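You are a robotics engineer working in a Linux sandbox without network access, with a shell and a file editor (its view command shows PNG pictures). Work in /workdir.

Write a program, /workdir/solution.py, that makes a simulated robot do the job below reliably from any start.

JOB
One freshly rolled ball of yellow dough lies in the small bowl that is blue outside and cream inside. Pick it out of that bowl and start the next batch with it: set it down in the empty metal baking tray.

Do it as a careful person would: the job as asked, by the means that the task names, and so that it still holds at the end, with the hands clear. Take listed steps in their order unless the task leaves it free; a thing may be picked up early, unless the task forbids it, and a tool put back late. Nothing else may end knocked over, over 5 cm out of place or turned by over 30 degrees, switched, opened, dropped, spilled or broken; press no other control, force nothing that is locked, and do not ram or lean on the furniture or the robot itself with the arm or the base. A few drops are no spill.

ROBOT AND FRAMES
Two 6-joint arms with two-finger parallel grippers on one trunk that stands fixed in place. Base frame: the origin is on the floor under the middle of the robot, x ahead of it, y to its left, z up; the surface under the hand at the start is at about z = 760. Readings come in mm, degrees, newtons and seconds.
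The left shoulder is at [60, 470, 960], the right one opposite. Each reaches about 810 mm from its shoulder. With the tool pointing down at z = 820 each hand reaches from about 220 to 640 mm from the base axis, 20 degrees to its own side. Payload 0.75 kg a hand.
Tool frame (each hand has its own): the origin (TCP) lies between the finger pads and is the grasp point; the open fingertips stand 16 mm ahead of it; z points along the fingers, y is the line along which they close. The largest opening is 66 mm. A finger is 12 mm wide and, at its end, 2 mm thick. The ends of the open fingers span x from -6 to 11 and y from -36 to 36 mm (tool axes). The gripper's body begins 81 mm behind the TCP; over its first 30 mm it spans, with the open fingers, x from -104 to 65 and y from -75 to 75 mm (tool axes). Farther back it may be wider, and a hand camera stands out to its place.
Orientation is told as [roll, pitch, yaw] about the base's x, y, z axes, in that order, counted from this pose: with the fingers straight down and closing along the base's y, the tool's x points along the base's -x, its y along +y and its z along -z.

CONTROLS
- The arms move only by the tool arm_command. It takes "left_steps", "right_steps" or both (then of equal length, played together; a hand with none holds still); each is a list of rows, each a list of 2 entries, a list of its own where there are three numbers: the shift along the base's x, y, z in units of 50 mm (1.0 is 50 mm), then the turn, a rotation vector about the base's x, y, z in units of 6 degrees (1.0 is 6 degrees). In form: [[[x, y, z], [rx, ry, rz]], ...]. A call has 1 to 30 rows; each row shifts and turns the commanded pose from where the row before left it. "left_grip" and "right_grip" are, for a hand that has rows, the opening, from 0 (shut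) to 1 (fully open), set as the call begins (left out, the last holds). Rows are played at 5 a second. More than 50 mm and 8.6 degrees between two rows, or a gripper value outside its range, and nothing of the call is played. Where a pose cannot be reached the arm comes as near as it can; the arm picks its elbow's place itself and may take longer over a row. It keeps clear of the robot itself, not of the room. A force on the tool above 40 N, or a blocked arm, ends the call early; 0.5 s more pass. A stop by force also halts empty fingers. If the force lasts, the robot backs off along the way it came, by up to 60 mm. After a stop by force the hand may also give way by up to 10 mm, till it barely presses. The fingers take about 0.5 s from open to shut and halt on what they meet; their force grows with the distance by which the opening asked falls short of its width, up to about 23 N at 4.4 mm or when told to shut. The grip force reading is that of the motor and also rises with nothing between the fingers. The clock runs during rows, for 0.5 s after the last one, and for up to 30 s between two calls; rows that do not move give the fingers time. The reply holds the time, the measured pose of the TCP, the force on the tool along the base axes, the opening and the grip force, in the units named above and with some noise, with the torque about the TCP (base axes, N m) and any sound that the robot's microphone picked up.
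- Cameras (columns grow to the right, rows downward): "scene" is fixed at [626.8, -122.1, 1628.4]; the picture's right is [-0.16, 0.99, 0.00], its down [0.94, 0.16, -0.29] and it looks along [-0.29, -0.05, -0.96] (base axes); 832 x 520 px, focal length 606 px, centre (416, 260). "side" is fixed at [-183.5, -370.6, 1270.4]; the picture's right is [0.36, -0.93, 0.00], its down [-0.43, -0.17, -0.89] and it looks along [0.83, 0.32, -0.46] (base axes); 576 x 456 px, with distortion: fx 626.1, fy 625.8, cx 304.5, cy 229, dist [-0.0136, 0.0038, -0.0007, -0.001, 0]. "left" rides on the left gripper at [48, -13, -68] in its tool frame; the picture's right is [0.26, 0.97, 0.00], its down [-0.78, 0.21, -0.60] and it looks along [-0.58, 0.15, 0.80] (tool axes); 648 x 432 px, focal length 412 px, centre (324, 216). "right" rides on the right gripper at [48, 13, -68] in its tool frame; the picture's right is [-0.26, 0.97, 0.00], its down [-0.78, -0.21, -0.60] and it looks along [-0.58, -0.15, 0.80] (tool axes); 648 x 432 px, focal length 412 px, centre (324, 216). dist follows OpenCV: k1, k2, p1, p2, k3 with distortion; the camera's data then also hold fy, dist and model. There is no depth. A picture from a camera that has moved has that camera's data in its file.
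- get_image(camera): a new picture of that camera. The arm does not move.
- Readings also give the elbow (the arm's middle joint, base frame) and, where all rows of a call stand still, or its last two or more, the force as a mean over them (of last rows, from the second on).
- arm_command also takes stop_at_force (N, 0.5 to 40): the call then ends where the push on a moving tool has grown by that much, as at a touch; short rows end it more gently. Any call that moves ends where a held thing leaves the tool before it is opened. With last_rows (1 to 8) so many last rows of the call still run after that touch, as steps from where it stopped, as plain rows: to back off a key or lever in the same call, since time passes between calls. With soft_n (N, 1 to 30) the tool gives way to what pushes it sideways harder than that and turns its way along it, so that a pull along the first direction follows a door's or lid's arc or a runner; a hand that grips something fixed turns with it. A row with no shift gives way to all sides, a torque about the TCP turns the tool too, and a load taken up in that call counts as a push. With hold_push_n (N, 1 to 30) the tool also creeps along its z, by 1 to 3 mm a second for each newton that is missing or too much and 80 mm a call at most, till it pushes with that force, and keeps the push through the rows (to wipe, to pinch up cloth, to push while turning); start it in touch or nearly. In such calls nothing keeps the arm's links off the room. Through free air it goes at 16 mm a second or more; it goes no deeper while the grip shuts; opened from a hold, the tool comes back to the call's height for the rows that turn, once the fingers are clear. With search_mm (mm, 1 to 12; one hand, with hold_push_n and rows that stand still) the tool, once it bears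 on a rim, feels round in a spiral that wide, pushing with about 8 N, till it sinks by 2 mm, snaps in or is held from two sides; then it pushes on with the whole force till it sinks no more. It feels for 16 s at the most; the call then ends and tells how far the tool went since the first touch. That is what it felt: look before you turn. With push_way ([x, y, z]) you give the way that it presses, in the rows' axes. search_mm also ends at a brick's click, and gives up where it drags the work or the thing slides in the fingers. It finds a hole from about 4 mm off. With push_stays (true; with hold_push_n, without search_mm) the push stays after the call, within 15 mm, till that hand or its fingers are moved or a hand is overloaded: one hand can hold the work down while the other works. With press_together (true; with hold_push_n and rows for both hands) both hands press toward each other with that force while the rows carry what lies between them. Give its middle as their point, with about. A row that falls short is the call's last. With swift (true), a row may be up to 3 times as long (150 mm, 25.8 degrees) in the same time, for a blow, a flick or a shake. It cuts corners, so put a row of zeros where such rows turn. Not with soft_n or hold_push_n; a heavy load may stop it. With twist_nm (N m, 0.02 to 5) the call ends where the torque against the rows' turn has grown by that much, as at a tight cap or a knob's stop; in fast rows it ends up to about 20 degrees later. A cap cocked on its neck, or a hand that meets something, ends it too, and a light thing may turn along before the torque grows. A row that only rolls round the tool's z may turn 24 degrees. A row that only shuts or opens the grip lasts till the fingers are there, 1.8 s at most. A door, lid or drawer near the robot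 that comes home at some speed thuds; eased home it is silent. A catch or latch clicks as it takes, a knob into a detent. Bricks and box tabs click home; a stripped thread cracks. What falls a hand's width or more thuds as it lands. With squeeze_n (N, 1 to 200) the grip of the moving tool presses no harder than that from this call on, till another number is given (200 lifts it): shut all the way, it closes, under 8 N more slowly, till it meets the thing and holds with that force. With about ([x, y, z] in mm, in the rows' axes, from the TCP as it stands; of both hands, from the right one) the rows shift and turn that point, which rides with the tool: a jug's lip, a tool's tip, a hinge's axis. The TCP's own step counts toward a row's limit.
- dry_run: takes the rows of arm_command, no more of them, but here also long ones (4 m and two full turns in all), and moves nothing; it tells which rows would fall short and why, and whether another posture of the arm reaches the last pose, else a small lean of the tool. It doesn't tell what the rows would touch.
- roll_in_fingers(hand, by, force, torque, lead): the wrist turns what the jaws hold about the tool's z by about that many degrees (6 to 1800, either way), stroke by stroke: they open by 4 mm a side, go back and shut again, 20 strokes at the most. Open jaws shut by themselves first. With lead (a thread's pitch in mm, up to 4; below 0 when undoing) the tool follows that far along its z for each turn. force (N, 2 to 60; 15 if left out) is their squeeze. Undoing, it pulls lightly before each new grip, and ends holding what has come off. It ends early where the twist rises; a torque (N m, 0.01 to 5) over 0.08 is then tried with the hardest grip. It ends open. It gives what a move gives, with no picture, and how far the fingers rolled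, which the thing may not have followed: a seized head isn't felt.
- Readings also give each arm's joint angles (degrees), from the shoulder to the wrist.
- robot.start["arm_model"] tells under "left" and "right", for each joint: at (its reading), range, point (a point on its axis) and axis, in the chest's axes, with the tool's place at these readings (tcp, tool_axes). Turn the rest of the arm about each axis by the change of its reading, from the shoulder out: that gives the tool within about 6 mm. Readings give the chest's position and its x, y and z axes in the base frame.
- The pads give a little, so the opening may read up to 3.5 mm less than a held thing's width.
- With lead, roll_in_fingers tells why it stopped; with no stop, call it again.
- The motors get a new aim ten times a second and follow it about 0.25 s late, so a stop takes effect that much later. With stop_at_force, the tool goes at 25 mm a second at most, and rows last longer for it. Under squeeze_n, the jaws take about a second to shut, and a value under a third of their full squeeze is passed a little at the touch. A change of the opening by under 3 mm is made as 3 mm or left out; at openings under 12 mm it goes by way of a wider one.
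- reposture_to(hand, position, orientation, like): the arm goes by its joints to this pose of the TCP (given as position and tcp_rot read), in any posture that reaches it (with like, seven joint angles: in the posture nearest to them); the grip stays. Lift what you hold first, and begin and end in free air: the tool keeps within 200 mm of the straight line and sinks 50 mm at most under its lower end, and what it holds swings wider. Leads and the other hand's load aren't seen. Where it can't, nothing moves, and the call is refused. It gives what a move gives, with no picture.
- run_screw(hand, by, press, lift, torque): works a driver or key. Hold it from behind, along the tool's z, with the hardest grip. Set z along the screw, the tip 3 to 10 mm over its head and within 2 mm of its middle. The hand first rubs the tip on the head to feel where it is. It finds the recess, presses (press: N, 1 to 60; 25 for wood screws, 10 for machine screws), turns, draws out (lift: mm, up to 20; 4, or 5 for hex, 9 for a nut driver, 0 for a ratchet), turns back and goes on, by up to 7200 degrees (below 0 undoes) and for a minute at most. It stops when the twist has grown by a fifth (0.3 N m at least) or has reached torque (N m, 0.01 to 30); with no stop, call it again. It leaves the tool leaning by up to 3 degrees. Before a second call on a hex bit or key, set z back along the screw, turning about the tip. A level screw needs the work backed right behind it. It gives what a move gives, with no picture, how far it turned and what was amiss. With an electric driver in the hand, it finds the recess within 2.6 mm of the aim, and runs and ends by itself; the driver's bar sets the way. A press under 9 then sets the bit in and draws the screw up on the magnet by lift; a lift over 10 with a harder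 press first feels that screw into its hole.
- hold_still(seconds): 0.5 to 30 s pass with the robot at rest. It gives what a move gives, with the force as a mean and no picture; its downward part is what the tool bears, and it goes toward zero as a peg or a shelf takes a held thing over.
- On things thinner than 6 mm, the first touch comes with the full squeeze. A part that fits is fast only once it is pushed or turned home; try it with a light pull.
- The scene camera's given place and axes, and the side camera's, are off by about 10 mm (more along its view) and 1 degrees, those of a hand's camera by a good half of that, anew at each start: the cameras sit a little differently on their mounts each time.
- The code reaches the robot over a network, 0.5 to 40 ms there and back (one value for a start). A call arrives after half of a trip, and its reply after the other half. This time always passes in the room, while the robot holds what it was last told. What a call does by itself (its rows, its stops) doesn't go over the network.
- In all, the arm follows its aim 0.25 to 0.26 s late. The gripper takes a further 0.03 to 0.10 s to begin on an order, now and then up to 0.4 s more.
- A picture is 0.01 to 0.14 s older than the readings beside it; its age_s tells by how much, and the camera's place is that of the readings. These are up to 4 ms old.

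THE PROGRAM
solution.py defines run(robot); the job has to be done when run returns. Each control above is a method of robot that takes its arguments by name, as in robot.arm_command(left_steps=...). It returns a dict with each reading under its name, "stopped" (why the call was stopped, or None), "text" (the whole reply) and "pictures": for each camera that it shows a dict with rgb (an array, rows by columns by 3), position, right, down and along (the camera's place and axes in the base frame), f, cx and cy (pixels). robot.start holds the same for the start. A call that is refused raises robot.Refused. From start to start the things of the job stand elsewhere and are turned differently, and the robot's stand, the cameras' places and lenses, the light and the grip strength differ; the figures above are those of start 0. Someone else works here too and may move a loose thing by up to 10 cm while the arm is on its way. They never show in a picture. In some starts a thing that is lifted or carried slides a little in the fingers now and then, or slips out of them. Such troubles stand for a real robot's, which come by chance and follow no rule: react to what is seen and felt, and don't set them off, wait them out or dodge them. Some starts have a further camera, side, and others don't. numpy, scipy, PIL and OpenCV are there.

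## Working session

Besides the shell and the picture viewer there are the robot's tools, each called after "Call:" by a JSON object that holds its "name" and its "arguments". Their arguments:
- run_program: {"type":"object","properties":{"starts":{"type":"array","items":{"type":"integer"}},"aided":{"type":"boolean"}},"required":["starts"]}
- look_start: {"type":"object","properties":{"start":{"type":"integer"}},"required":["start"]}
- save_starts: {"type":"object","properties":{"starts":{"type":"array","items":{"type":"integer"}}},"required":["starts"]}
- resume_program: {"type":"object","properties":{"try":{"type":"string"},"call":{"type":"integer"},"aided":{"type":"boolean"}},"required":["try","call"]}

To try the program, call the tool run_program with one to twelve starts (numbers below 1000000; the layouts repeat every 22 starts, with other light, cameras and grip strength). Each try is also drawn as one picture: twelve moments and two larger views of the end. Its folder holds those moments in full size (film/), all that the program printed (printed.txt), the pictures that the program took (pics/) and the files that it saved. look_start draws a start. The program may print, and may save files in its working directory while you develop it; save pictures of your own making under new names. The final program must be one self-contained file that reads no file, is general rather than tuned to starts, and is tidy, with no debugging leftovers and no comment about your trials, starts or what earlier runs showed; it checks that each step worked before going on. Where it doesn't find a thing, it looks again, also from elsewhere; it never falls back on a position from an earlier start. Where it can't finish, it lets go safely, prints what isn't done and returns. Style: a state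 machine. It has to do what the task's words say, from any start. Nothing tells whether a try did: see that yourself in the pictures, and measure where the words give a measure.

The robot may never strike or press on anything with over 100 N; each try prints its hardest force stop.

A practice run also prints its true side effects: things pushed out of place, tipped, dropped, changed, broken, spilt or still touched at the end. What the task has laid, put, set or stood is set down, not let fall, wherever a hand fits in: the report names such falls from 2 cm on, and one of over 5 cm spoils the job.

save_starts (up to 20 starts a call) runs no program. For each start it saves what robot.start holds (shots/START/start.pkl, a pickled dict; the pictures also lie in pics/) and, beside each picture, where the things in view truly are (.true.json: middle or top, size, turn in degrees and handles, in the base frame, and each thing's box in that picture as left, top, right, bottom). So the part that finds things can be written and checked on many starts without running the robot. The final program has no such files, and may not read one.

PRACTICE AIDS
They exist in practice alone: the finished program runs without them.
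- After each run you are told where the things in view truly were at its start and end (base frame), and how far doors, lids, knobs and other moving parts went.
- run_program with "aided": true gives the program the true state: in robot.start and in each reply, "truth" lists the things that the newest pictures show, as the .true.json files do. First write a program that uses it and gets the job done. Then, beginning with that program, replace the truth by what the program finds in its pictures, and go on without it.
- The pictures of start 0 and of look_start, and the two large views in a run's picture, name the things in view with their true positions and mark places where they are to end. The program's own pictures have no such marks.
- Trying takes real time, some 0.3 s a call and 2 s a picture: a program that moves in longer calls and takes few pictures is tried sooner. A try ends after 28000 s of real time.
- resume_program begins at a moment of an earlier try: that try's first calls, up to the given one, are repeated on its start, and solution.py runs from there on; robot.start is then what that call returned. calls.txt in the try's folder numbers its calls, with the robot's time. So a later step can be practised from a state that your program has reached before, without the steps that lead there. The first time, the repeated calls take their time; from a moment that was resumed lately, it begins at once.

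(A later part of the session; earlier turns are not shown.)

Call:
{"name": "run_program", "arguments": {"starts": [1,2,5,6,7,9], "aided": true}}

```text
start 1: the program ran to its end; ended at 97 s after 81 calls; force stops 0; side effects: none; picture: runs/008_start1/film.png
truly, at the start (base frame, mm): dough ball middle [400.0, -340.0, 778.0]; spare baking tray top [530.0, -24.0, 763.0], turned -12.0 degrees; small bowl middle [400.0, -340.0, 794.0], turned -90.0 degrees; dough ball middle [650.0, -366.0, 774.0]; dough ball middle [662.0, -409.0, 773.0]; dough ball middle [661.0, -461.0, 774.0]; dough ball middle [614.0, -552.0, 773.0]; tray of dough balls middle [666.0, -474.0, 774.0], turned -87.0 degrees; dough ball middle [661.0, -505.0, 772.0]; spare baking tray middle [530.0, -24.0, 774.0], turned -12.0 degrees; dough ball middle [697.0, -406.0, 772.0]; dough ball middle [699.0, -367.0, 774.0]; dough ball middle [702.0, -447.0, 773.0]; dough ball middle [661.0, -555.0, 774.0]; dough ball middle [707.0, -503.0, 773.0]; dough ball middle [740.0, -360.0, 773.0]
truly, at the end (base frame, mm): dough ball middle [467.0, -79.0, 773.0]; spare baking tray top [531.0, -21.0, 763.0], turned -13.0 degrees; small bowl middle [400.0, -340.0, 794.0], turned -90.0 degrees; dough ball middle [614.0, -552.0, 773.0]
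. 773.] top+14 ext [27. 12.]
   width 21.656078803041996
[grasp] t=68.5 #56
    #57 69.9 r [470.1 -86.8 780.7] rot [ 2.6 -2.9  0.3] F [4.1 3.9 9.1] gap 26.2
    #58 71.2 r [470.7 -87.5 780.7] rot [ 2.6 -2.9  0.3] F [ 6.9  6.3 10.4] gap 18.6
    #59 72.2 r [464.8 -92.9 783.4] rot [ 1.1 -1.2  0.3] F [16.8 14.6 -7.7] gap 18.2
    #60 73.1 r [464.4 -93.4 812.6] rot [ 0.7 -0.8  0.3] F [-0.7 -0.6 -8.9] gap 18.2
      !! MOVED spare baking tray [531.0, -21.0, 774.0] -> [532.0, -17.0, 774.0] -13.0
      see#61 [ 2.7 -0.6  9.1] w 22.4 rayz 0.8601 base [461.8 -93.9 803.5] T [463. -94. 805.] top+14 ext [28. 11.]
[carry] t=73.1 #61
    #62 74.1 r [465.2 -92.7 836.5] rot [ 0.7 -0.7  0.3] F [-1.5 -0.5 -8.9] gap 18.2
    #64 77.0 r [464.3 -81.1 840.7] rot [ 2.  -2.  -0.2] F [-0.6 -1.3 -5.7] gap 18.2
    #65 78.0 r [469.4 -75.6 839.2] rot [ 3.7 -3.7 -0.2] F [9.3 9.1 2.8] gap 18.2
      see#66 [ 1.4 -0.5 11.3] w 21.3 rayz 0.8604 base [468.8 -75.3 827.8] T [468. -75. 831.] top+14 ext [28. 14.]
   spot [464.8 -80.  829. ] tray [532.7 -39.2] 0.67 [532.0, -17.0, 774.0]
[check_spot] t=78.0 #66
   spot [464.8 -80.  829. ] tray [532.7 -39.2] 0.69 [532.0, -17.0, 774.0]
[set_down] t=78.0 #67
    #68 81.4 r [470.5 -73.8 802.6] rot [ 4.3 -4.4 -0.2] F [1.8 1.  5.4] gap 18.2
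    #69 82.5 r [469.9 -74.3 799.5] rot [ 4.3 -4.4 -0.2] F [4.5 4.1 5.2] gap 18.2
    #70 83.7 r [469.5 -74.4 795.2] rot [ 4.2 -4.3 -0.2] F [-0.5 -0.5  5.1] gap 18.2
    #71 84.8 r [469.4 -74.7 792.6] rot [ 4.2 -4.3 -0.2] F [-3.1 -3.4  4.8] gap 18.2
    #72 86.0 r [469.5 -74.4 789.7] rot [ 4.2 -4.4 -0.2] F [1.2 1.1 5.1] gap 18.2
    #73 87.1 r [468.9 -75.1 786.5] rot [ 4.2 -4.4 -0.2] F [3.2 3.  4.8] gap 18.2
    #74 88.2 r [468.9 -75.1 783.7] rot [ 4.2 -4.4 -0.2] F [0.7 0.8 5.1] gap 18.2
    #75 89.4 r [468.7 -75.2 781.4] rot [ 4.2 -4.3 -0.2] F [-4.3 -4.3  7.1] gap 18.6
    #76 90.5 r [468.8 -75.1 781.3] rot [ 4.2 -4.3 -0.2] F [-12.7 -12.3   9.3] gap 18.6
    #77 91.8 r [468.9 -73.1 781.9] rot [ 4.3 -4.6 -0.2] F [-12.1 -11.5   9.2] gap 37.8
[survey] t=91.8 #77
    #78 93.2 r [466.5 -77.3 852.3] rot [ 2.  -2.4 -0.2] F [-1.4 -1.  -9.1] gap 37.8
    #79 94.1 r [467.5 -76.5 883.3] rot [ 2.  -2.3 -0.2] F [-1.3 -0.4 -8.4] gap 37.8
    #80 97.2 r [ 276.9 -419.6 1030.1] rot [ 2.2 -1.7  0. ] F [11.8  2.9  4.1] gap 65.6
   bowl [ 392. -360.  827.] ball [465.6 -98.  773. ] tray (array([532.2, -41.2]), 0.91) T [467. -79. 773.] top+14 ext [28. 14.]
[plan] t=97.2 #81
Done: the dough ball lies in the empty baking tray.
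END t=97.2

start 2: the program ran to its end; ended at 91 s after 69 calls; force stops 0; side effects: none; picture: runs/008_start2/film.png
truly, at the start (base frame, mm): dough ball middle [400.0, -140.0, 778.0]; spare baking tray top [543.0, 151.0, 763.0], turned -8.0 degrees; small bowl middle [400.0, -140.0, 794.0], turned -90.0 degrees; spare baking tray middle [543.0, 151.0, 774.0], turned -8.0 degrees; dough ball middle [650.0, -166.0, 774.0]; dough ball middle [662.0, -209.0, 773.0]; dough ball middle [614.0, -352.0, 773.0]; dough ball middle [661.0, -261.0, 774.0]
truly, at the end (base frame, mm): dough ball middle [519.0, 163.0, 773.0]; spare baking tray top [542.0, 156.0, 763.0], turned -8.0 degrees; small bowl middle [400.0, -140.0, 794.0], turned -90.0 degrees; countertop oven timer dial middle [643.0, 559.0, 1025.0], turned to 0.0 degrees (shut 0.0, open 270.0); countertop oven temperature dial middle [643.0, 559.0, 1147.0], turned to 0.0 degrees (shut 0.0, open 270.0); dough ball middle [614.0, -352.0, 773.0]
truly, parts that move: countertop oven timer dial turns from 0 (shut) to 270 (open) degrees: 0 at the start, 0 to 0 on the way, 0 at the end; countertop oven temperature dial turns from 0 (shut) to 270 (open) degrees: 0 at the start, 0 to 0 on the way, 0 at the end
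24.9 rayz 0.8774 base [295.5  -1.1 772.9] T [296.  -2. 771.] top+12 ext [26. 23.]
    #45 57.6 l [300.9   0.7 779.3] rot [-0.8 -0.7  0. ] F [ 3.2 -5.1  4.8] gap 39.9
      see#46 [ 5.6 -1.8  6.6] w 24.7 rayz 0.8683 base [295.4  -1.2 772.6] T [296.  -2. 771.] top+12 ext [26. 23.]
   width 24.858900027658432
[grasp] t=57.6 #46
    #47 59.0 l [300.9   0.8 778.9] rot [-0.8 -0.7  0. ] F [-0.3  0.2  4. ] gap 29.1
    #48 64.9 l [300.5   1.6 777.7] rot [-0.6 -0.6  0. ] F [-1.2  2.2  3.1] gap 21.9
    #49 65.8 l [296.3   9.9 787.5] rot [1.7 0.6 0. ] F [-0.8  2.2 -8.5] gap 21.9
    #50 66.7 l [297.1   8.6 810.8] rot [1.7 0.6 0. ] F [-1.3  2.4 -8.3] gap 21.9
      see#51 [5.6 0.5 5.7] w 24.3 rayz 0.8617 base [291.5   9.2 805.1] T [292.   8. 803.] top+12 ext [26. 14.]
[carry] t=66.7 #51
    #52 67.7 l [297.6   6.8 836.6] rot [1.7 0.6 0. ] F [-0.5  2.2 -9.1] gap 21.9
    #54 73.0 l [518.4 151.8 856.3] rot [-3.2 -1.7  0.5] F [-21.1  13.7  -0.7] gap 21.9
    #55 74.3 l [522.8 157.2 827.2] rot [-1.2 -1.8 -0.4] F [ 4.1 -2.6  5. ] gap 21.9
      see#56 [7.5 0.5 3.6] w 25.9 rayz 0.8641 base [515.4 157.6 823.3] T [519. 157. 819.] top+12 ext [27. 13.]
   spot [519.8 158.8 829. ] tray [531.7 143. ] 0.75 [543.0, 151.0, 774.0]
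[check_spot] t=74.3 #56
   spot [519.8 158.8 829. ] tray [529.7 143.3] 0.77 [543.0, 151.0, 774.0]
[set_down] t=74.3 #57
    #58 77.4 l [522.3 157.9 795.7] rot [-1.2 -1.7 -0.4] F [ 3.1 -2.8  5.9] gap 21.9
    #59 78.6 l [522.6 157.7 792.1] rot [-1.2 -1.8 -0.4] F [ 4.2 -3.1  4.8] gap 21.9
    #60 79.7 l [522.1 158.1 787.7] rot [-1.1 -1.6 -0.4] F [-3.   2.1  4.5] gap 21.9
    #61 80.8 l [522.5 158.  785.7] rot [-1.1 -1.7 -0.4] F [ 2.2 -1.6  4.7] gap 21.9
    #62 81.9 l [522.5 158.3 781.8] rot [-1.1 -1.6 -0.4] F [-2.2  1.6  4.5] gap 21.9
    #63 83.0 l [522.7 157.9 780.5] rot [-1.2 -1.7 -0.4] F [ 1.8 -1.9  5.2] gap 21.9
    #64 84.7 l [523.4 157.7 779.5] rot [-1.3 -1.8 -0.2] F [-5.6  3.3  8.9] gap 21.3
    #65 85.8 l [523.1 155.  780. ] rot [-1.7 -1.9 -0.2] F [-3.9  0.8  9.8] gap 38.1
[survey] t=85.8 #65
    #66 87.3 l [517.8 161.7 851.6] rot [ 0.4  0.7 -0.4] F [-2.1  0.7 -7.7] gap 38.4
    #67 88.2 l [519.9 159.9 884.6] rot [ 0.4  0.7 -0.4] F [-1.8  0.6 -8.5] gap 38.4
    #68 91.2 l [ 276.7  418.8 1030.3] rot [-1.4 -2.   0.1] F [11.  -3.5  4. ] gap 66.0
   bowl [ 386. -144.  827.] ball [504.7 155.2 773. ] tray (array([528.3, 147.5]), 0.77) T [519. 163. 773.] top+12 ext [26. 19.]
[plan] t=91.2 #69
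Done: the dough ball lies in the empty baking tray.
END t=91.2

start 5: the program ran to its end; ended at 91 s after 69 calls; force stops 1, the hardest at 40 N; side effects: none; picture: runs/008_start5/film.png
truly, at the start (base frame, mm): dough ball middle [400.0, -140.0, 778.0]; spare baking tray top [535.0, 143.0, 763.0], turned 5.0 degrees; small bowl middle [400.0, -140.0, 794.0], turned -90.0 degrees; spare baking tray middle [535.0, 143.0, 774.0], turned 5.0 degrees; dough ball middle [650.0, -166.0, 774.0]; dough ball middle [662.0, -210.0, 773.0]; dough ball middle [661.0, -261.0, 774.0]; dough ball middle [614.0, -353.0, 773.0]; tray of dough balls middle [666.0, -275.0, 774.0], turned -87.0 degrees; dough ball middle [661.0, -305.0, 772.0]; dough ball middle [699.0, -167.0, 774.0]; dough ball middle [697.0, -206.0, 772.0]
truly, at the end (base frame, mm): dough ball middle [530.0, 171.0, 773.0]; spare baking tray top [535.0, 150.0, 763.0], turned 5.0 degrees; small bowl middle [400.0, -140.0, 794.0], turned -90.0 degrees; dough ball middle [614.0, -353.0, 773.0]
 ] F [-17.9  11.3   1. ] gap 21.3
       text: stops so far: 1, the hardest at 40 N
    #53 71.4 l [528.5 166.5 822.2] rot [-0.8 -1.  -0.2] F [-18.1  11.7   2.3] gap 21.3
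       text: stops so far: 1, the hardest at 40 N
      see#54 [2.6 0.7 9.1] w 23.8 rayz 0.8442 base [526.1 167.1 813. ] T [527. 165. 814.] top+12 ext [27. 19.]
   spot [527.2 166.6 829. ] tray [542.6 154.1] 0.83 [535.0, 143.0, 774.0]
[check_spot] t=71.4 #54
   spot [527.2 166.6 829. ] tray [544.9 156.7] 0.73 [535.0, 143.0, 774.0]
[set_down] t=71.4 #55
    #56 74.2 l [531.3 165.4 798. ] rot [-1.1 -1.6 -0.2] F [ 4.  -2.   5.2] gap 21.3
       text: stops so far: 1, the hardest at 40 N
    #57 75.4 l [531.4 165.3 794.9] rot [-1.1 -1.5 -0.2] F [ 3.3 -1.9  5. ] gap 21.3
       text: stops so far: 1, the hardest at 40 N
    #58 76.5 l [531.5 165.3 791.8] rot [-1.1 -1.6 -0.2] F [ 3.2 -2.1  4.9] gap 21.3
       text: stops so far: 1, the hardest at 40 N
    #59 77.6 l [531.1 165.4 788.5] rot [-1.1 -1.6 -0.1] F [ 3.4 -1.9  4.6] gap 21.3
       text: stops so far: 1, the hardest at 40 N
    #60 78.8 l [530.9 165.4 785.3] rot [-1.1 -1.6 -0.1] F [ 2.5 -1.2  4.9] gap 21.3
       text: stops so far: 1, the hardest at 40 N
    #61 79.9 l [531.  165.5 781.7] rot [-1.1 -1.5 -0.1] F [ 2.9 -1.9  4.4] gap 21.3
       text: stops so far: 1, the hardest at 40 N
    #62 81.1 l [530.9 165.7 779.3] rot [-1.1 -1.6 -0.1] F [ 3.3 -1.8  5. ] gap 21.3
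       text: stops so far: 1, the hardest at 40 N
    #63 82.2 l [531.5 165.4 778.3] rot [-1.1 -1.7 -0.1] F [ 2.4 -1.4  7.7] gap 21.3
       text: stops so far: 1, the hardest at 40 N
    #64 83.3 l [531.6 165.3 778.3] rot [-1.1 -1.7 -0.1] F [-3.   1.8 11.5] gap 21.3
       text: stops so far: 1, the hardest at 40 N
    #65 85.5 l [530.8 164.2 778.9] rot [-1.4 -1.6  0. ] F [-0.6 -0.6  1.1] gap 38.4
       text: stops so far: 1, the hardest at 40 N
[survey] t=85.5 #65
    #66 87.1 l [527.5 166.6 851.9] rot [ 0.1  0.6 -0.2] F [ 0.4 -0.3 -7. ] gap 38.4
       text: stops so far: 1, the hardest at 40 N
    #67 88.0 l [527.7 166.5 883.6] rot [ 0.1  0.6 -0.2] F [ 0.5 -0.8 -7.8] gap 38.4
       text: stops so far: 1, the hardest at 40 N
    #68 91.0 l [ 276.6  421.2 1030.7] rot [-1.5 -1.7  0.6] F [10.  -3.5  3.1] gap 66.1
       text: stops so far: 1, the hardest at 40 N
   bowl [ 404. -124.  827.] ball [536.7 185.2 773. ] tray (array([542.5, 162.6]), 0.73) T [530. 171. 773.] top+12 ext [26. 19.]
[plan] t=91.0 #69
Done: the dough ball lies in the empty baking tray.
END t=91.0

start 6: the program ran to its end; ended at 53 s after 49 calls; force stops 0; side effects: none; picture: runs/008_start6/film.png
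truly, at the start (base frame, mm): dough ball middle [400.0, -40.0, 778.0]; spare baking tray top [546.0, 291.0, 763.0], turned 96.0 degrees; small bowl middle [400.0, -40.0, 794.0], turned -90.0 degrees; spare baking tray middle [546.0, 291.0, 774.0], turned 96.0 degrees; dough ball middle [650.0, -66.0, 774.0]; dough ball middle [662.0, -109.0, 773.0]; dough ball middle [661.0, -161.0, 774.0]; dough ball middle [614.0, -252.0, 773.0]; dough ball middle [699.0, -67.0, 774.0]; tray of dough balls middle [666.0, -174.0, 774.0], turned -87.0 degrees; dough ball middle [697.0, -106.0, 772.0]; dough ball middle [661.0, -205.0, 772.0]; dough ball middle [702.0, -147.0, 773.0]; dough ball middle [661.0, -255.0, 774.0]; dough ball middle [740.0, -60.0, 773.0]
truly, at the end (base frame, mm): dough ball middle [548.0, 301.0, 771.0]; spare baking tray top [545.0, 295.0, 763.0], turned 96.0 degrees; spare baking tray middle [545.0, 295.0, 774.0], turned 96.0 degrees; countertop oven timer dial middle [643.0, 659.0, 1025.0], turned to 0.0 degrees (shut 0.0, open 270.0); small bowl middle [376.0, -51.0, 794.0], turned -85.0 degrees; dough ball middle [614.0, -252.0, 773.0]
truly, parts that move: countertop oven timer dial turns from 0 (shut) to 270 (open) degrees: 0 at the start, 0 to 0 on the way, 0 at the end; countertop oven temperature dial turns from 0 (shut) to 270 (open) degrees: 0 at the start, 0 to 0 on the way, 0 at the end
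13 ext [28. 24.]
   width 25.245630660911477
[grasp] t=21.6 #25
    #26 23.0 l [388.1 -41.  785.6] rot [-13.3  -9.5   1.2] F [11.2 -9.2 10.7] gap 29.0
    #27 24.1 l [386.5 -41.4 784.7] rot [-13.4  -9.4   1.2] F [ 12.1 -11.6  10.4] gap 22.0
    #28 25.0 l [374.8 -36.5 785.5] rot [-10.7  -7.3   0.7] F [-2.1  5.4 -5.9] gap 22.0
    #29 25.9 l [373.4 -37.1 810. ] rot [-10.1  -6.9   0.6] F [-0.7  0.4 -8.3] gap 22.0
      !! MOVED small bowl [387.0, -48.0, 794.0] -> [376.0, -51.0, 794.0] -85.0
      see#30 [ 3.9  0.6 14.4] w 24.2 rayz 0.8622 base [371.3 -39.  795.3] T [368. -45. 801.] top+14 ext [28. 24.]
[carry] t=25.9 #30
    #31 27.5 l [375.5 -41.  885.6] rot [-10.1  -6.8   0.8] F [ 0.5 -1.1 -8.7] gap 22.0
    #33 33.4 l [548.4 292.9 907.1] rot [-3.3 -1.1  0. ] F [-21.2   6.5  -2.5] gap 22.0
    #34 35.5 l [553.4 299.6 824.6] rot [ 0.1 -0.2 -0.1] F [1.1 0.3 5.6] gap 22.0
      see#35 [ 4.8  0.  12.3] w 24.6 rayz 0.8616 base [548.6 299.7 812.3] T [549. 297. 813.] top+14 ext [24. 17.]
   spot [551.1 297.5 829. ] tray [551.1 297.5] 0.83 [546.0, 291.0, 774.0]
[check_spot] t=35.5 #35
   spot [551.1 297.5 829. ] tray [549.4 299.7] 0.74 [546.0, 291.0, 774.0]
[set_down] t=35.5 #36
    #37 39.0 l [554.3 299.  794.6] rot [ 0.1 -0.3 -0.1] F [1.7 0.  4.9] gap 22.0
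    #38 40.1 l [553.3 299.3 790.8] rot [ 0.1 -0.3 -0.1] F [ 4.3 -1.2  5.2] gap 22.0
    #39 41.2 l [552.7 299.3 787.8] rot [ 0.2  0.  -0.1] F [-4.9  2.1  4.9] gap 22.0
    #40 42.4 l [552.8 299.4 784.9] rot [ 0.2  0.  -0.1] F [-4.8  1.9  4.8] gap 22.0
    #41 43.5 l [552.9 299.3 782.5] rot [ 0.2 -0.1 -0.1] F [-4.6  2.   5. ] gap 22.0
    #42 44.6 l [553.2 299.2 779.2] rot [ 0.2  0.  -0.1] F [-6.1  2.4  5.5] gap 22.0
    #43 45.7 l [554.  298.9 778.7] rot [ 0.1 -0.3 -0.1] F [0.2 0.5 7.8] gap 22.0
    #44 46.8 l [554.2 298.8 778.6] rot [ 0.1 -0.4  0. ] F [-1.4  1.2 12.3] gap 22.2
    #45 48.2 l [554.4 295.6 779.2] rot [ 0.  -0.8 -0.1] F [-2.7  0.4 12.2] gap 38.0
[survey] t=48.2 #45
    #46 49.7 l [548.9 299.4 852.5] rot [1.3 2.3 0. ] F [-1.  -0.5 -8.9] gap 38.2
    #47 50.6 l [549.9 300.5 884.6] rot [1.2 2.3 0. ] F [ 0.  -0.5 -7.6] gap 38.2
    #48 53.1 l [ 278.4  419.1 1027. ] rot [-0.7 -2.  -0.4] F [12.1 -4.7  2.8] gap 66.0
      !! MOVED spare baking tray [546.0, 291.0, 774.0] -> [545.0, 295.0, 774.0] 96.0
   bowl [372. -40. 827.] ball [553.9 312.  773. ] tray (array([551. , 299.5]), 0.78) T [548. 301. 771.] top+14 ext [25. 15.]
[plan] t=53.1 #49
Done: the dough ball lies in the empty baking tray.
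END t=53.1

start 7: the program ran to its end; ended at 46 s after 36 calls; force stops 0; side effects: none; picture: runs/008_start7/film.png
truly, at the start (base frame, mm): dough ball middle [400.0, -240.0, 778.0]; spare baking tray top [534.0, 95.0, 763.0], turned -175.0 degrees; small bowl middle [400.0, -240.0, 794.0], turned -90.0 degrees; dough ball middle [650.0, -266.0, 774.0]; dough ball middle [614.0, -452.0, 773.0]; dough ball middle [662.0, -309.0, 773.0]; dough ball middle [661.0, -361.0, 774.0]; dough ball middle [661.0, -405.0, 772.0]; tray of dough balls middle [666.0, -374.0, 774.0], turned -87.0 degrees; dough ball middle [697.0, -306.0, 772.0]; dough ball middle [699.0, -267.0, 774.0]; dough ball middle [661.0, -455.0, 774.0]; dough ball middle [702.0, -347.0, 773.0]; dough ball middle [707.0, -403.0, 773.0]; dough ball middle [674.0, -503.0, 774.0]; dough ball middle [704.0, -452.0, 772.0]
truly, at the end (base frame, mm): dough ball middle [467.0, 16.0, 773.0]; spare baking tray top [532.0, 89.0, 763.0], turned -175.0 degrees; small bowl middle [400.0, -240.0, 794.0], turned -90.0 degrees; countertop oven timer dial middle [643.0, 458.0, 1025.0], turned to 0.0 degrees (shut 0.0, open 270.0); dough ball middle [614.0, -452.0, 773.0]
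truly, parts that move: countertop oven timer dial turns from 0 (shut) to 270 (open) degrees: 0 at the start, 0 to 0 on the way, 0 at the end
p+13 ext [28. 25.]
    #12 15.2 r [ 403.1 -240.3  785.5] rot [ 0.4 -0.6  0.1] F [2.6 1.3 6.6] gap 40.0
      see#13 [ 3.3 -0.3  9.3] w 25.3 rayz 0.8474 base [ 399.9 -240.6  776.1] T [ 400. -240.  778.] top+13 ext [28. 25.]
   width 25.14985254088097
[grasp] t=15.2 #13
    #14 16.6 r [ 402.  -240.1  784.1] rot [ 0.6 -0.6  0. ] F [2.7 1.6 4.9] gap 29.0
    #15 17.7 r [ 402.  -240.4  783.9] rot [ 0.6 -0.6  0. ] F [-1.1 -1.1  3.7] gap 22.0
    #16 18.6 r [ 395.5 -244.3  800.2] rot [-0.7  1.2  0. ] F [-0.1 -1.  -8.9] gap 22.0
    #17 19.4 r [ 396.  -243.6  816.9] rot [-0.7  1.3  0. ] F [-0.8  0.6 -9.7] gap 22.0
      see#18 [-0.3 -1.  10.4] w 23.3 rayz 0.8342 base [ 396.  -244.7  806.5] T [ 394. -243.  811.] top+14 ext [28. 22.]
[carry] t=19.4 #18
    #19 20.8 r [ 398.  -241.5  884.6] rot [-0.7  1.4  0.1] F [ 1.   0.5 -8.7] gap 22.0
    #21 26.1 r [465.9  13.7 887. ] rot [ 18.2 -15.3  -2.9] F [-15.9 -20.2  -2.2] gap 22.0
    #22 27.9 r [464.4  15.7 825.6] rot [ 17.3 -14.3  -2.1] F [2.  2.6 5.3] gap 22.0
      see#23 [-0.5 -1.3 12.9] w 23.1 rayz 0.8401 base [468.1  18.2 813.5] T [465.  17. 820.] top+14 ext [24. 21.]
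   spot [462.6  14.6 829. ] tray [527.6  89.3] 0.84 [534.0, 95.0, 774.0]
[check_spot] t=27.9 #23
   spot [462.6  14.6 829. ] tray [526.9  99.3] 0.62 [534.0, 95.0, 774.0]
[set_down] t=27.9 #24
    #25 31.0 r [464.   16.1 795.3] rot [ 17.4 -14.3  -2.1] F [3.5 2.5 5.2] gap 22.0
    #26 32.2 r [463.1  15.2 790. ] rot [ 17.2 -14.2  -2.1] F [-0.5 -1.4  4.9] gap 22.0
    #27 33.3 r [463.   14.8 786.9] rot [ 17.1 -14.1  -2. ] F [-3.9 -4.8  4.6] gap 22.0
    #28 34.5 r [463.   15.4 784.6] rot [ 17.1 -14.1  -2. ] F [-3.1 -4.9  4.9] gap 22.0
    #29 35.6 r [463.5  15.8 783.4] rot [ 17.3 -14.3  -2.1] F [3.1 2.8 5.3] gap 22.0
    #30 36.7 r [463.5  15.9 782.2] rot [ 17.4 -14.4  -2.1] F [-5.2 -6.9  7.6] gap 22.0
    #31 38.1 r [464.3  16.8 782.4] rot [ 17.6 -14.5  -2.1] F [-10.8 -13.7  10.6] gap 22.0
    #32 40.2 r [464.   18.9 784.9] rot [ 18.  -14.8  -2.1] F [1.2 1.9 1.9] gap 37.8
[survey] t=40.2 #32
    #33 41.6 r [458.4  12.9 844.1] rot [ 15.1 -12.5  -1.4] F [-0.2  0.3 -7.7] gap 38.1
    #34 42.5 r [460.6  15.4 884.2] rot [ 15.1 -12.5  -1.3] F [-0.1  0.8 -9.2] gap 38.1
    #35 46.0 r [ 276.9 -417.4 1033.6] rot [ 2.7 -1.2 -0.4] F [11.1  3.1  2.6] gap 66.0
   bowl [ 392. -244.  827.] ball [461.5  17.  773. ] tray (array([525.8,  84. ]), 0.81) T [467.  16. 773.] top+13 ext [29. 23.]
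[plan] t=46.0 #36
Done: the dough ball lies in the empty baking tray.
END t=46.0

start 9: the program ran to its end; ended at 149 s after 101 calls; force stops 0; side effects: none; picture: runs/008_start9/film.png
truly, at the start (base frame, mm): dough ball middle [400.0, -40.0, 778.0]; spare baking tray top [545.0, 286.0, 763.0], turned -87.0 degrees; small bowl middle [400.0, -40.0, 794.0], turned -90.0 degrees; spare baking tray middle [545.0, 286.0, 774.0], turned -87.0 degrees; dough ball middle [650.0, -66.0, 774.0]; dough ball middle [662.0, -110.0, 773.0]; dough ball middle [661.0, -161.0, 774.0]; dough ball middle [614.0, -253.0, 773.0]; tray of dough balls middle [666.0, -175.0, 774.0], turned -87.0 degrees; dough ball middle [661.0, -205.0, 772.0]; dough ball middle [699.0, -67.0, 774.0]; dough ball middle [697.0, -106.0, 772.0]
truly, at the end (base frame, mm): dough ball middle [282.0, 53.0, 770.0]; spare baking tray top [545.0, 286.0, 763.0], turned -87.0 degrees; spare baking tray middle [545.0, 286.0, 774.0], turned -87.0 degrees
[plan] t=100.3 #78
[approach] t=100.3 #78
    #79 105.9 l [252.   44.5 910.5] rot [ 0.2 -0.7  0.2] F [-6.5 14.6 -0.8] gap 65.6
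      see#80 None T [282.  53. 770.] top+15 ext [31. 12.]
[survey] t=105.9 #80
    #81 108.9 l [ 271.2  417.8 1001.3] rot [-0.3  0.4 -0.3] F [10.  -2.5 -1. ] gap 65.6
   bowl [400. -52. 827.] ball [287.7  39.3 773. ] tray (array([549.7, 265.5]), 0.63) T [282.  53. 770.] top+15 ext [31. 12.]
[plan] t=108.9 #82
[approach] t=108.9 #82
    #83 114.1 l [252.8  42.7 913.1] rot [-0.2 -0.4  0.2] F [-6.4 15.6 -1.8] gap 65.6
      see#84 None T [282.  53. 770.] top+15 ext [31. 12.]
[survey] t=114.1 #84
    #85 117.1 l [ 270.   418.8 1000.7] rot [ 0.1  0.4 -0.1] F [11.7 -3.7  0.4] gap 65.6
   bowl [400. -54. 827.] ball [287.7  39.3 773. ] tray (array([549.7, 265.5]), 0.63) T [282.  53. 770.] top+15 ext [31. 12.]
[plan] t=117.1 #86
[approach] t=117.1 #86
    #87 122.0 l [250.8  43.8 910.2] rot [ 0.2 -0.7 -0.1] F [-6.5 17.4 -2.4] gap 65.6
      see#88 None T [282.  53. 770.] top+15 ext [31. 12.]
[survey] t=122.0 #88
    #89 125.0 l [272.3 421.1 997. ] rot [-0.2  0.6  0.1] F [10.8 -2.9 -1. ] gap 65.6
   bowl [400. -52. 827.] ball [287.7  39.3 773. ] tray (array([549.7, 265.5]), 0.63) T [282.  53. 770.] top+15 ext [31. 12.]
[plan] t=125.0 #90
[approach] t=125.0 #90
    #91 130.1 l [252.   42.6 914.8] rot [ 0.1 -0.3  0. ] F [-7.2 16.2 -2.6] gap 65.6
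      see#92 None T [282.  53. 770.] top+15 ext [31. 12.]
[survey] t=130.1 #92
    #93 133.1 l [270.3 415.3 999.3] rot [-0.1  0.4  0. ] F [10.6 -3.8 -0.4] gap 65.6
   bowl [400. -52. 827.] ball [287.7  39.2 773. ] tray (array([549.7, 265.5]), 0.62) T [282.  53. 770.] top+15 ext [31. 12.]
[plan] t=133.1 #94
[approach] t=133.1 #94
    #95 138.0 l [249.8  44.2 912.1] rot [ 0.  -0.3  0. ] F [-6.7 16.4 -2.1] gap 65.6
      see#96 None T [282.  53. 770.] top+15 ext [31. 12.]
[survey] t=138.0 #96
    #97 141.0 l [ 273.8  420.9 1000.5] rot [-0.2  0.4  0. ] F [11.  -3.4 -0.2] gap 65.6
   bowl [400. -54. 827.] ball [287.7  39.2 773. ] tray (array([549.7, 265.5]), 0.64) T [282.  53. 770.] top+15 ext [31. 12.]
[plan] t=141.0 #98
[approach] t=141.0 #98
    #99 145.9 l [250.7  41.6 911.8] rot [ 0.7 -0.6  0.2] F [-6.8 16.9 -2.6] gap 65.6
      see#100 None T [282.  53. 770.] top+15 ext [31. 12.]
[give_up] t=145.9 #100
Not done: the dough ball has not been set down in the tray; the step 'survey' did not work in 10 tries.
    #101 148.9 l [268.5 420.1 999.3] rot [-0.5  0.8 -0.2] F [ 8.6 -2.  -3.5] gap 65.6
END t=148.9
```

```bash
cd /workdir && grep -v "stops so far" runs/008_start9/printed.txt | cut -c1-190 | head -112
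```

```text
[survey] t=0.0 #0
    #1 3.1 r [ 272.8 -423.  1009. ] rot [0.8 0.2 0. ] F [13.   3.2  2.3] gap 66.0
    #2 4.4 l [273.8 418.  998. ] rot [-0.1  0.3  0.1] F [11.5 -3.1  1.1] gap 66.0
   bowl [402. -52. 827.] ball [400.6 -55.3 773. ] tray (array([549.7, 265.5]), 0.63) T [400. -40. 778.] top+13 ext [28. 25.]
[plan] t=4.4 #3
[approach] t=4.4 #3
    #4 10.6 r [360.4 -60.1 907.8] rot [-0.5 -0.4  0. ] F [-12.5 -18.6  -2.8] gap 66.0
      see#5 [-48.5  20.8 132.4] w 25.1 rayz 0.8958 base [409.9 -40.5 775.6] T [400. -40. 778.] top+13 ext [28. 25.]
[descend] t=10.6 #5
    #6 12.6 r [410.5 -40.7 854.2] rot [ 1.1 -1.2  0.2] F [-16.2 -19.7  -0.3] gap 40.0
      see#7 [ 7.   1.  78.6] w 24.9 rayz 0.9594 base [405.2 -38.2 775.5] T [400. -40. 778.] top+13 ext [28. 25.]
    #8 14.1 r [412.5 -36.1 814.2] rot [ 2.4 -1.7 -0.4] F [0.7 0.1 4.9] gap 40.0
      see#9 [11.3 -2.5 38.6] w 25.0 rayz 0.9356 base [402.3 -36.9 775.2] T [400. -40. 778.] top+13 ext [28. 25.]
    #10 15.7 r [405.2 -37.5 789.1] rot [ 2.5 -1.7 -0.2] F [4.4 3.7 5. ] gap 40.0
      see#11 [ 5.   0.3 13.7] w 25.2 rayz 0.8685 base [400.6 -36.6 775.3] T [400. -40. 778.] top+13 ext [28. 25.]
    #12 16.6 r [402.7 -36.9 784.6] rot [ 2.5 -1.7 -0.2] F [3.7 3.6 5.7] gap 40.0
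      see#13 [ 2.9 -0.   9.4] w 25.3 rayz 0.8442 base [400.1 -36.5 775.1] T [400. -40. 778.] top+13 ext [28. 25.]
   width 24.986777290672723
[grasp] t=16.6 #13
    #14 18.0 r [402.2 -37.2 783.4] rot [ 2.4 -1.6 -0.2] F [ 1.2 -0.1  4.6] gap 29.0
    #15 19.7 r [402.1 -37.3 783. ] rot [ 2.3 -1.6 -0.2] F [-0.6 -1.7  5. ] gap 21.6
    #16 20.7 r [395.6 -45.2 788.7] rot [ 0.   0.2 -0.2] F [-1.3 -2.8 -7.9] gap 21.8
    #17 21.6 r [396.  -44.4 815.1] rot [ 0.   0.2 -0.1] F [-1.  -2.8 -7.7] gap 21.8
      see#18 [-1.1 -1.7 10.3] w 22.5 rayz 0.8250 base [397.1 -46.1 804.8] T [397. -48. 806.] top+14 ext [29. 20.]
[carry] t=21.6 #18
    #19 23.1 r [398.7 -40.7 883.9] rot [ 0.   0.2 -0.1] F [-1.2 -2.3 -9. ] gap 21.8
    #21 27.1 r [288.3  38.6 887.6] rot [ 3.  -2.  -0.1] F [-0.2 -1.5 -3.6] gap 21.8
    #22 28.9 r [289.5  44.3 841.2] rot [ 5.  -2.7 -0.2] F [3.2 4.8 5.7] gap 21.8
      see#23 [-0.6 -1.6 10.1] w 22.8 rayz 0.8268 base [290.6  43.5 831.1] T [292.  40. 832.] top+14 ext [29. 20.]
   spot [286.  40. 829.] tray [549.7 265.5] 0.62 [545.0, 286.0, 774.0]
[check_spot] t=28.9 #23
   spot [286.  40. 829.] tray [549.7 265.5] 0.63 [545.0, 286.0, 774.0]
[set_down] t=28.9 #24
    #25 32.6 r [288.   44.9 791.7] rot [ 5.  -2.6 -0.2] F [1.9 5.  5.8] gap 21.8
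    #26 33.7 r [287.7  44.5 788.1] rot [ 4.9 -2.6 -0.2] F [1.1 1.5 5.1] gap 21.8
    #27 34.9 r [287.8  45.  785.9] rot [ 5.  -2.6 -0.2] F [2.3 4.7 5.2] gap 21.8
    #28 36.0 r [287.6  44.8 781.4] rot [ 4.9 -2.6 -0.2] F [1.  2.6 5. ] gap 21.8
    #29 37.2 r [288.   44.8 778.7] rot [ 4.9 -2.6 -0.2] F [0.9 2.  4.9] gap 21.8
    #30 38.3 r [287.4  44.1 775. ] rot [ 4.6 -2.3 -0.2] F [ -7.1 -16.4   5.5] gap 21.8
    #31 39.5 r [287.4  44.2 775. ] rot [ 4.7 -2.3 -0.2] F [ -8.7 -19.9   8.3] gap 22.2
    #32 40.8 r [287.1  46.  776. ] rot [ 5.  -2.3 -0.2] F [ -7.1 -16.3   6.8] gap 38.0
[survey] t=40.8 #32
    #33 42.4 r [284.9  41.5 854.4] rot [ 1.9 -1.1 -0.2] F [ 0.  -1.6 -9. ] gap 38.2
    #34 43.3 r [284.4  41.5 883.6] rot [ 1.9 -1.1 -0.2] F [-0.8 -3.  -9. ] gap 38.2
    #35 46.9 r [ 274.  -416.7 1028.4] rot [ 2.9 -0.4  0.1] F [9.4 3.2 1.3] gap 66.0
   bowl [400. -52. 827.] ball [294.3  29.  773. ] tray (array([549.7, 265.5]), 0.63) T [289.  42. 770.] top+14 ext [29. 19.]
[plan] t=46.9 #36
[approach] t=46.9 #36
    #37 52.5 l [256.6  36.4 912.4] rot [ 0.3 -0.5 -0.2] F [-7.1 16.4 -2.2] gap 66.0
      see#38 [-31.8  11.2 152.5] w 20.5 rayz 0.9439 base [289.7  48.2 760.3] T [289.  42. 770.] top+14 ext [29. 19.]
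[descend] t=52.5 #38
    #39 54.6 l [289.5  46.5 847.8] rot [ 0.1 -0.4  0.3] F [ 1.4 -3.2  5.2] gap 40.0
      see#40 [ 0.8 -0.8 80. ] w 20.9 rayz 0.9606 base [289.3  45.9 767.8] T [289.  42. 770.] top+14 ext [29. 19.]
    #41 56.2 l [292.4  46.  802. ] rot [-0.3 -0.1  0. ] F [ 2.  -3.5  4.7] gap 40.0
      see#42 [ 2.3 -0.8 32.9] w 20.8 rayz 0.9250 base [290.2  45.  769.1] T [289.  42. 770.] top+14 ext [29. 19.]
    #43 57.7 l [293.3  45.4 777.8] rot [-0.3  0.  -0.4] F [-0.3  0.2  9.5] gap 40.0
      see#44 [ 3.2 -1.3  7.9] w 21.1 rayz 0.8817 base [290.1  44.1 769.9] T [289.  42. 770.] top+14 ext [29. 19.]
   width 20.800210346428635
[grasp] t=57.7 #44
    #45 59.1 l [293.8  47.4 777.5] rot [ 0.1  0.1 -0.4] F [-3.9  7.6  9.7] gap 25.8
    #46 60.6 l [294.2  48.6 777.5] rot [ 0.3  0.3 -0.4] F [-7.2 13.5  9.2] gap 16.0
    #47 62.1 l [289.9  54.3 787. ] rot [ 2.2  1.3 -0.5] F [ 0.3  0.3 -9.7] gap 17.8
    #48 63.1 l [291.4  51.8 808.4] rot [ 2.2  1.3 -0.5] F [-0.7  0.  -9.4] gap 18.0
      see#49 None T [286.  50. 770.] top+14 ext [30. 12.]
[lost] t=63.1 #49
    #50 64.5 l [291.3  51.6 809.4] rot [ 2.2  1.2 -0.3] F [ 1.8 -3.1 -8.2] gap 38.0
[survey] t=64.5 #50
    #51 65.6 l [293.4  49.3 883.2] rot [ 2.   1.2 -0.2] F [-0.2 -0.3 -9.4] gap 38.0
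    #52 68.6 l [ 272.1  416.6 1022.2] rot [-2.2 -0.2 -0.1] F [11.1 -3.3  1.3] gap 66.0
   bowl [400. -54. 827.] ball [291.4  36.8 773. ] tray (array([549.7, 265.5]), 0.64) T [286.  50. 770.] top+14 ext [30. 12.]
[plan] t=68.6 #53
[approach] t=68.6 #53
    #54 74.3 l [254.4  42.  911.9] rot [ 0.1 -0.8  0.2] F [-5.8 15.7 -2.6] gap 66.0
      see#55 [-33.2  15.5 162.4] w 17.7 rayz 0.9451 base [289.8  57.9 750. ] T [286.  50. 770.] top+14 ext [30. 12.]
[descend] t=74.3 #55
    #56 76.5 l [292.7  53.1 831.6] rot [-0.1 -0.5  0.1] F [ 1.3 -2.2  5.4] gap 40.0
      see#57 [ 4.9  1.1 71. ] w 18.3 rayz 0.9626 base [288.5  54.  760.6] T [286.  50. 770.] top+14 ext [30. 12.]
    #58 77.8 l [292.9  56.  796.7] rot [-0.1  0.4  0. ] F [-1.3 -1.3  4.9] gap 40.0
      see#59 [ 4.3 -2.8 32.6] w 17.9 rayz 0.9319 base [288.4  53.2 764.1] T [286.  50. 770.] top+14 ext [30. 12.]
    #60 79.2 l [291.9  54.9 777.7] rot [ 0.2  0.5 -0.1] F [-3.5  8.7  8.1] gap 40.0
      see#61 [ 2.3 -1.9 12.6] w 17.5 rayz 0.8899 base [289.4  53.1 765.1] T [286.  50. 770.] top+14 ext [30. 12.]
    #62 80.0 l [291.9  54.5 777.7] rot [0.1 0.5 0. ] F [-9.  19.9 10. ] gap 40.8
      see#63 [ 2.3 -1.5 12.8] w 17.4 rayz 0.8899 base [289.5  53.1 764.9] T [286.  50. 770.] top+14 ext [30. 12.]
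    #64 80.9 l [291.8  54.2 777.3] rot [0.4 0.6 0.1] F [-10.9  23.2  14.3] gap 41.4
      see#65 [ 2.3 -1.1 12.7] w 17.4 rayz 0.8895 base [289.4  53.2 764.6] T [286.  50. 770.] top+14 ext [30. 12.]
   width 17.903986203574224
[grasp] t=80.9 #65
    #66 82.3 l [292.2  54.2 777.3] rot [ 0.5  0.6 -0.1] F [-9.6 21.4 15.1] gap 23.6
    #67 83.5 l [292.5  53.9 777.4] rot [ 0.6  0.5 -0.2] F [-7.  17.6 15.2] gap 14.8
    #68 84.8 l [288.6  55.9 778.3] rot [ 1.6  1.  -0.3] F [ 3.6 -5.6  0.3] gap 13.6 STOP stopped in row 2 (left hand): the held thing left the tool; the commanded pose is now the measured on
       text: stopped in row 2 (left hand): the held thing left the tool; the commanded pose is now the measured one
      see#69 None T [282.  53. 771.] top+15 ext [31. 11.]
[lost] t=84.8 #69
    #70 86.6 l [288.5  56.2 778.3] rot [ 1.7  1.1 -0.3] F [-2.2  3.9 -0.1] gap 37.6
[survey] t=86.6 #70
    #71 88.2 l [287.5  59.  868.4] rot [ 3.4  2.  -0.3] F [-0.3 -0.4 -8.5] gap 37.6
    #72 88.9 l [288.2  57.8 883.9] rot [ 3.4  2.  -0.3] F [ 0.  -1.4 -8.7] gap 37.6
    #73 91.9 l [ 272.3  416.9 1018.7] rot [-2.5 -0.2 -0.1] F [ 5.9 -2.8 -4.6] gap 65.6
   bowl [400. -52. 827.] ball [287.7  39.2 773. ] tray (array([549.7, 265.5]), 0.65) T [282.  53. 770.] top+15 ext [31. 12.]
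[plan] t=91.9 #74
[approach] t=91.9 #74
    #75 97.2 l [252.1  42.7 915.3] rot [-0.1 -1.3  0.3] F [-5.8 15.  -2.4] gap 65.6
      see#76 None T [282.  53. 770.] top+15 ext [31. 12.]
[survey] t=97.2 #76
    #77 100.3 l [ 271.   419.4 1000.4] rot [ 0.2  1.2 -0.2] F [ 7.3 -2.7 -2.9] gap 65.6
   bowl [400. -54. 827.] ball [287.6  39.3 773. ] tray (array([549.7, 265.5]), 0.63) T [282.  53. 770.] top+15 ext [31. 12.]
[plan] t=100.3 #78
[approach] t=100.3 #78
    #79 105.9 l [252.   44.5 910.5] rot [ 0.2 -0.7  0.2] F [-6.5 14.6 -0.8] gap 65.6
      see#80 None T [282.  53. 770.] top+15 ext [31. 12.]
[survey] t=105.9 #80
    #81 108.9 l [ 271.2  417.8 1001.3] rot [-0.3  0.4 -0.3] F [10.  -2.5 -1. ] gap 65.6
```

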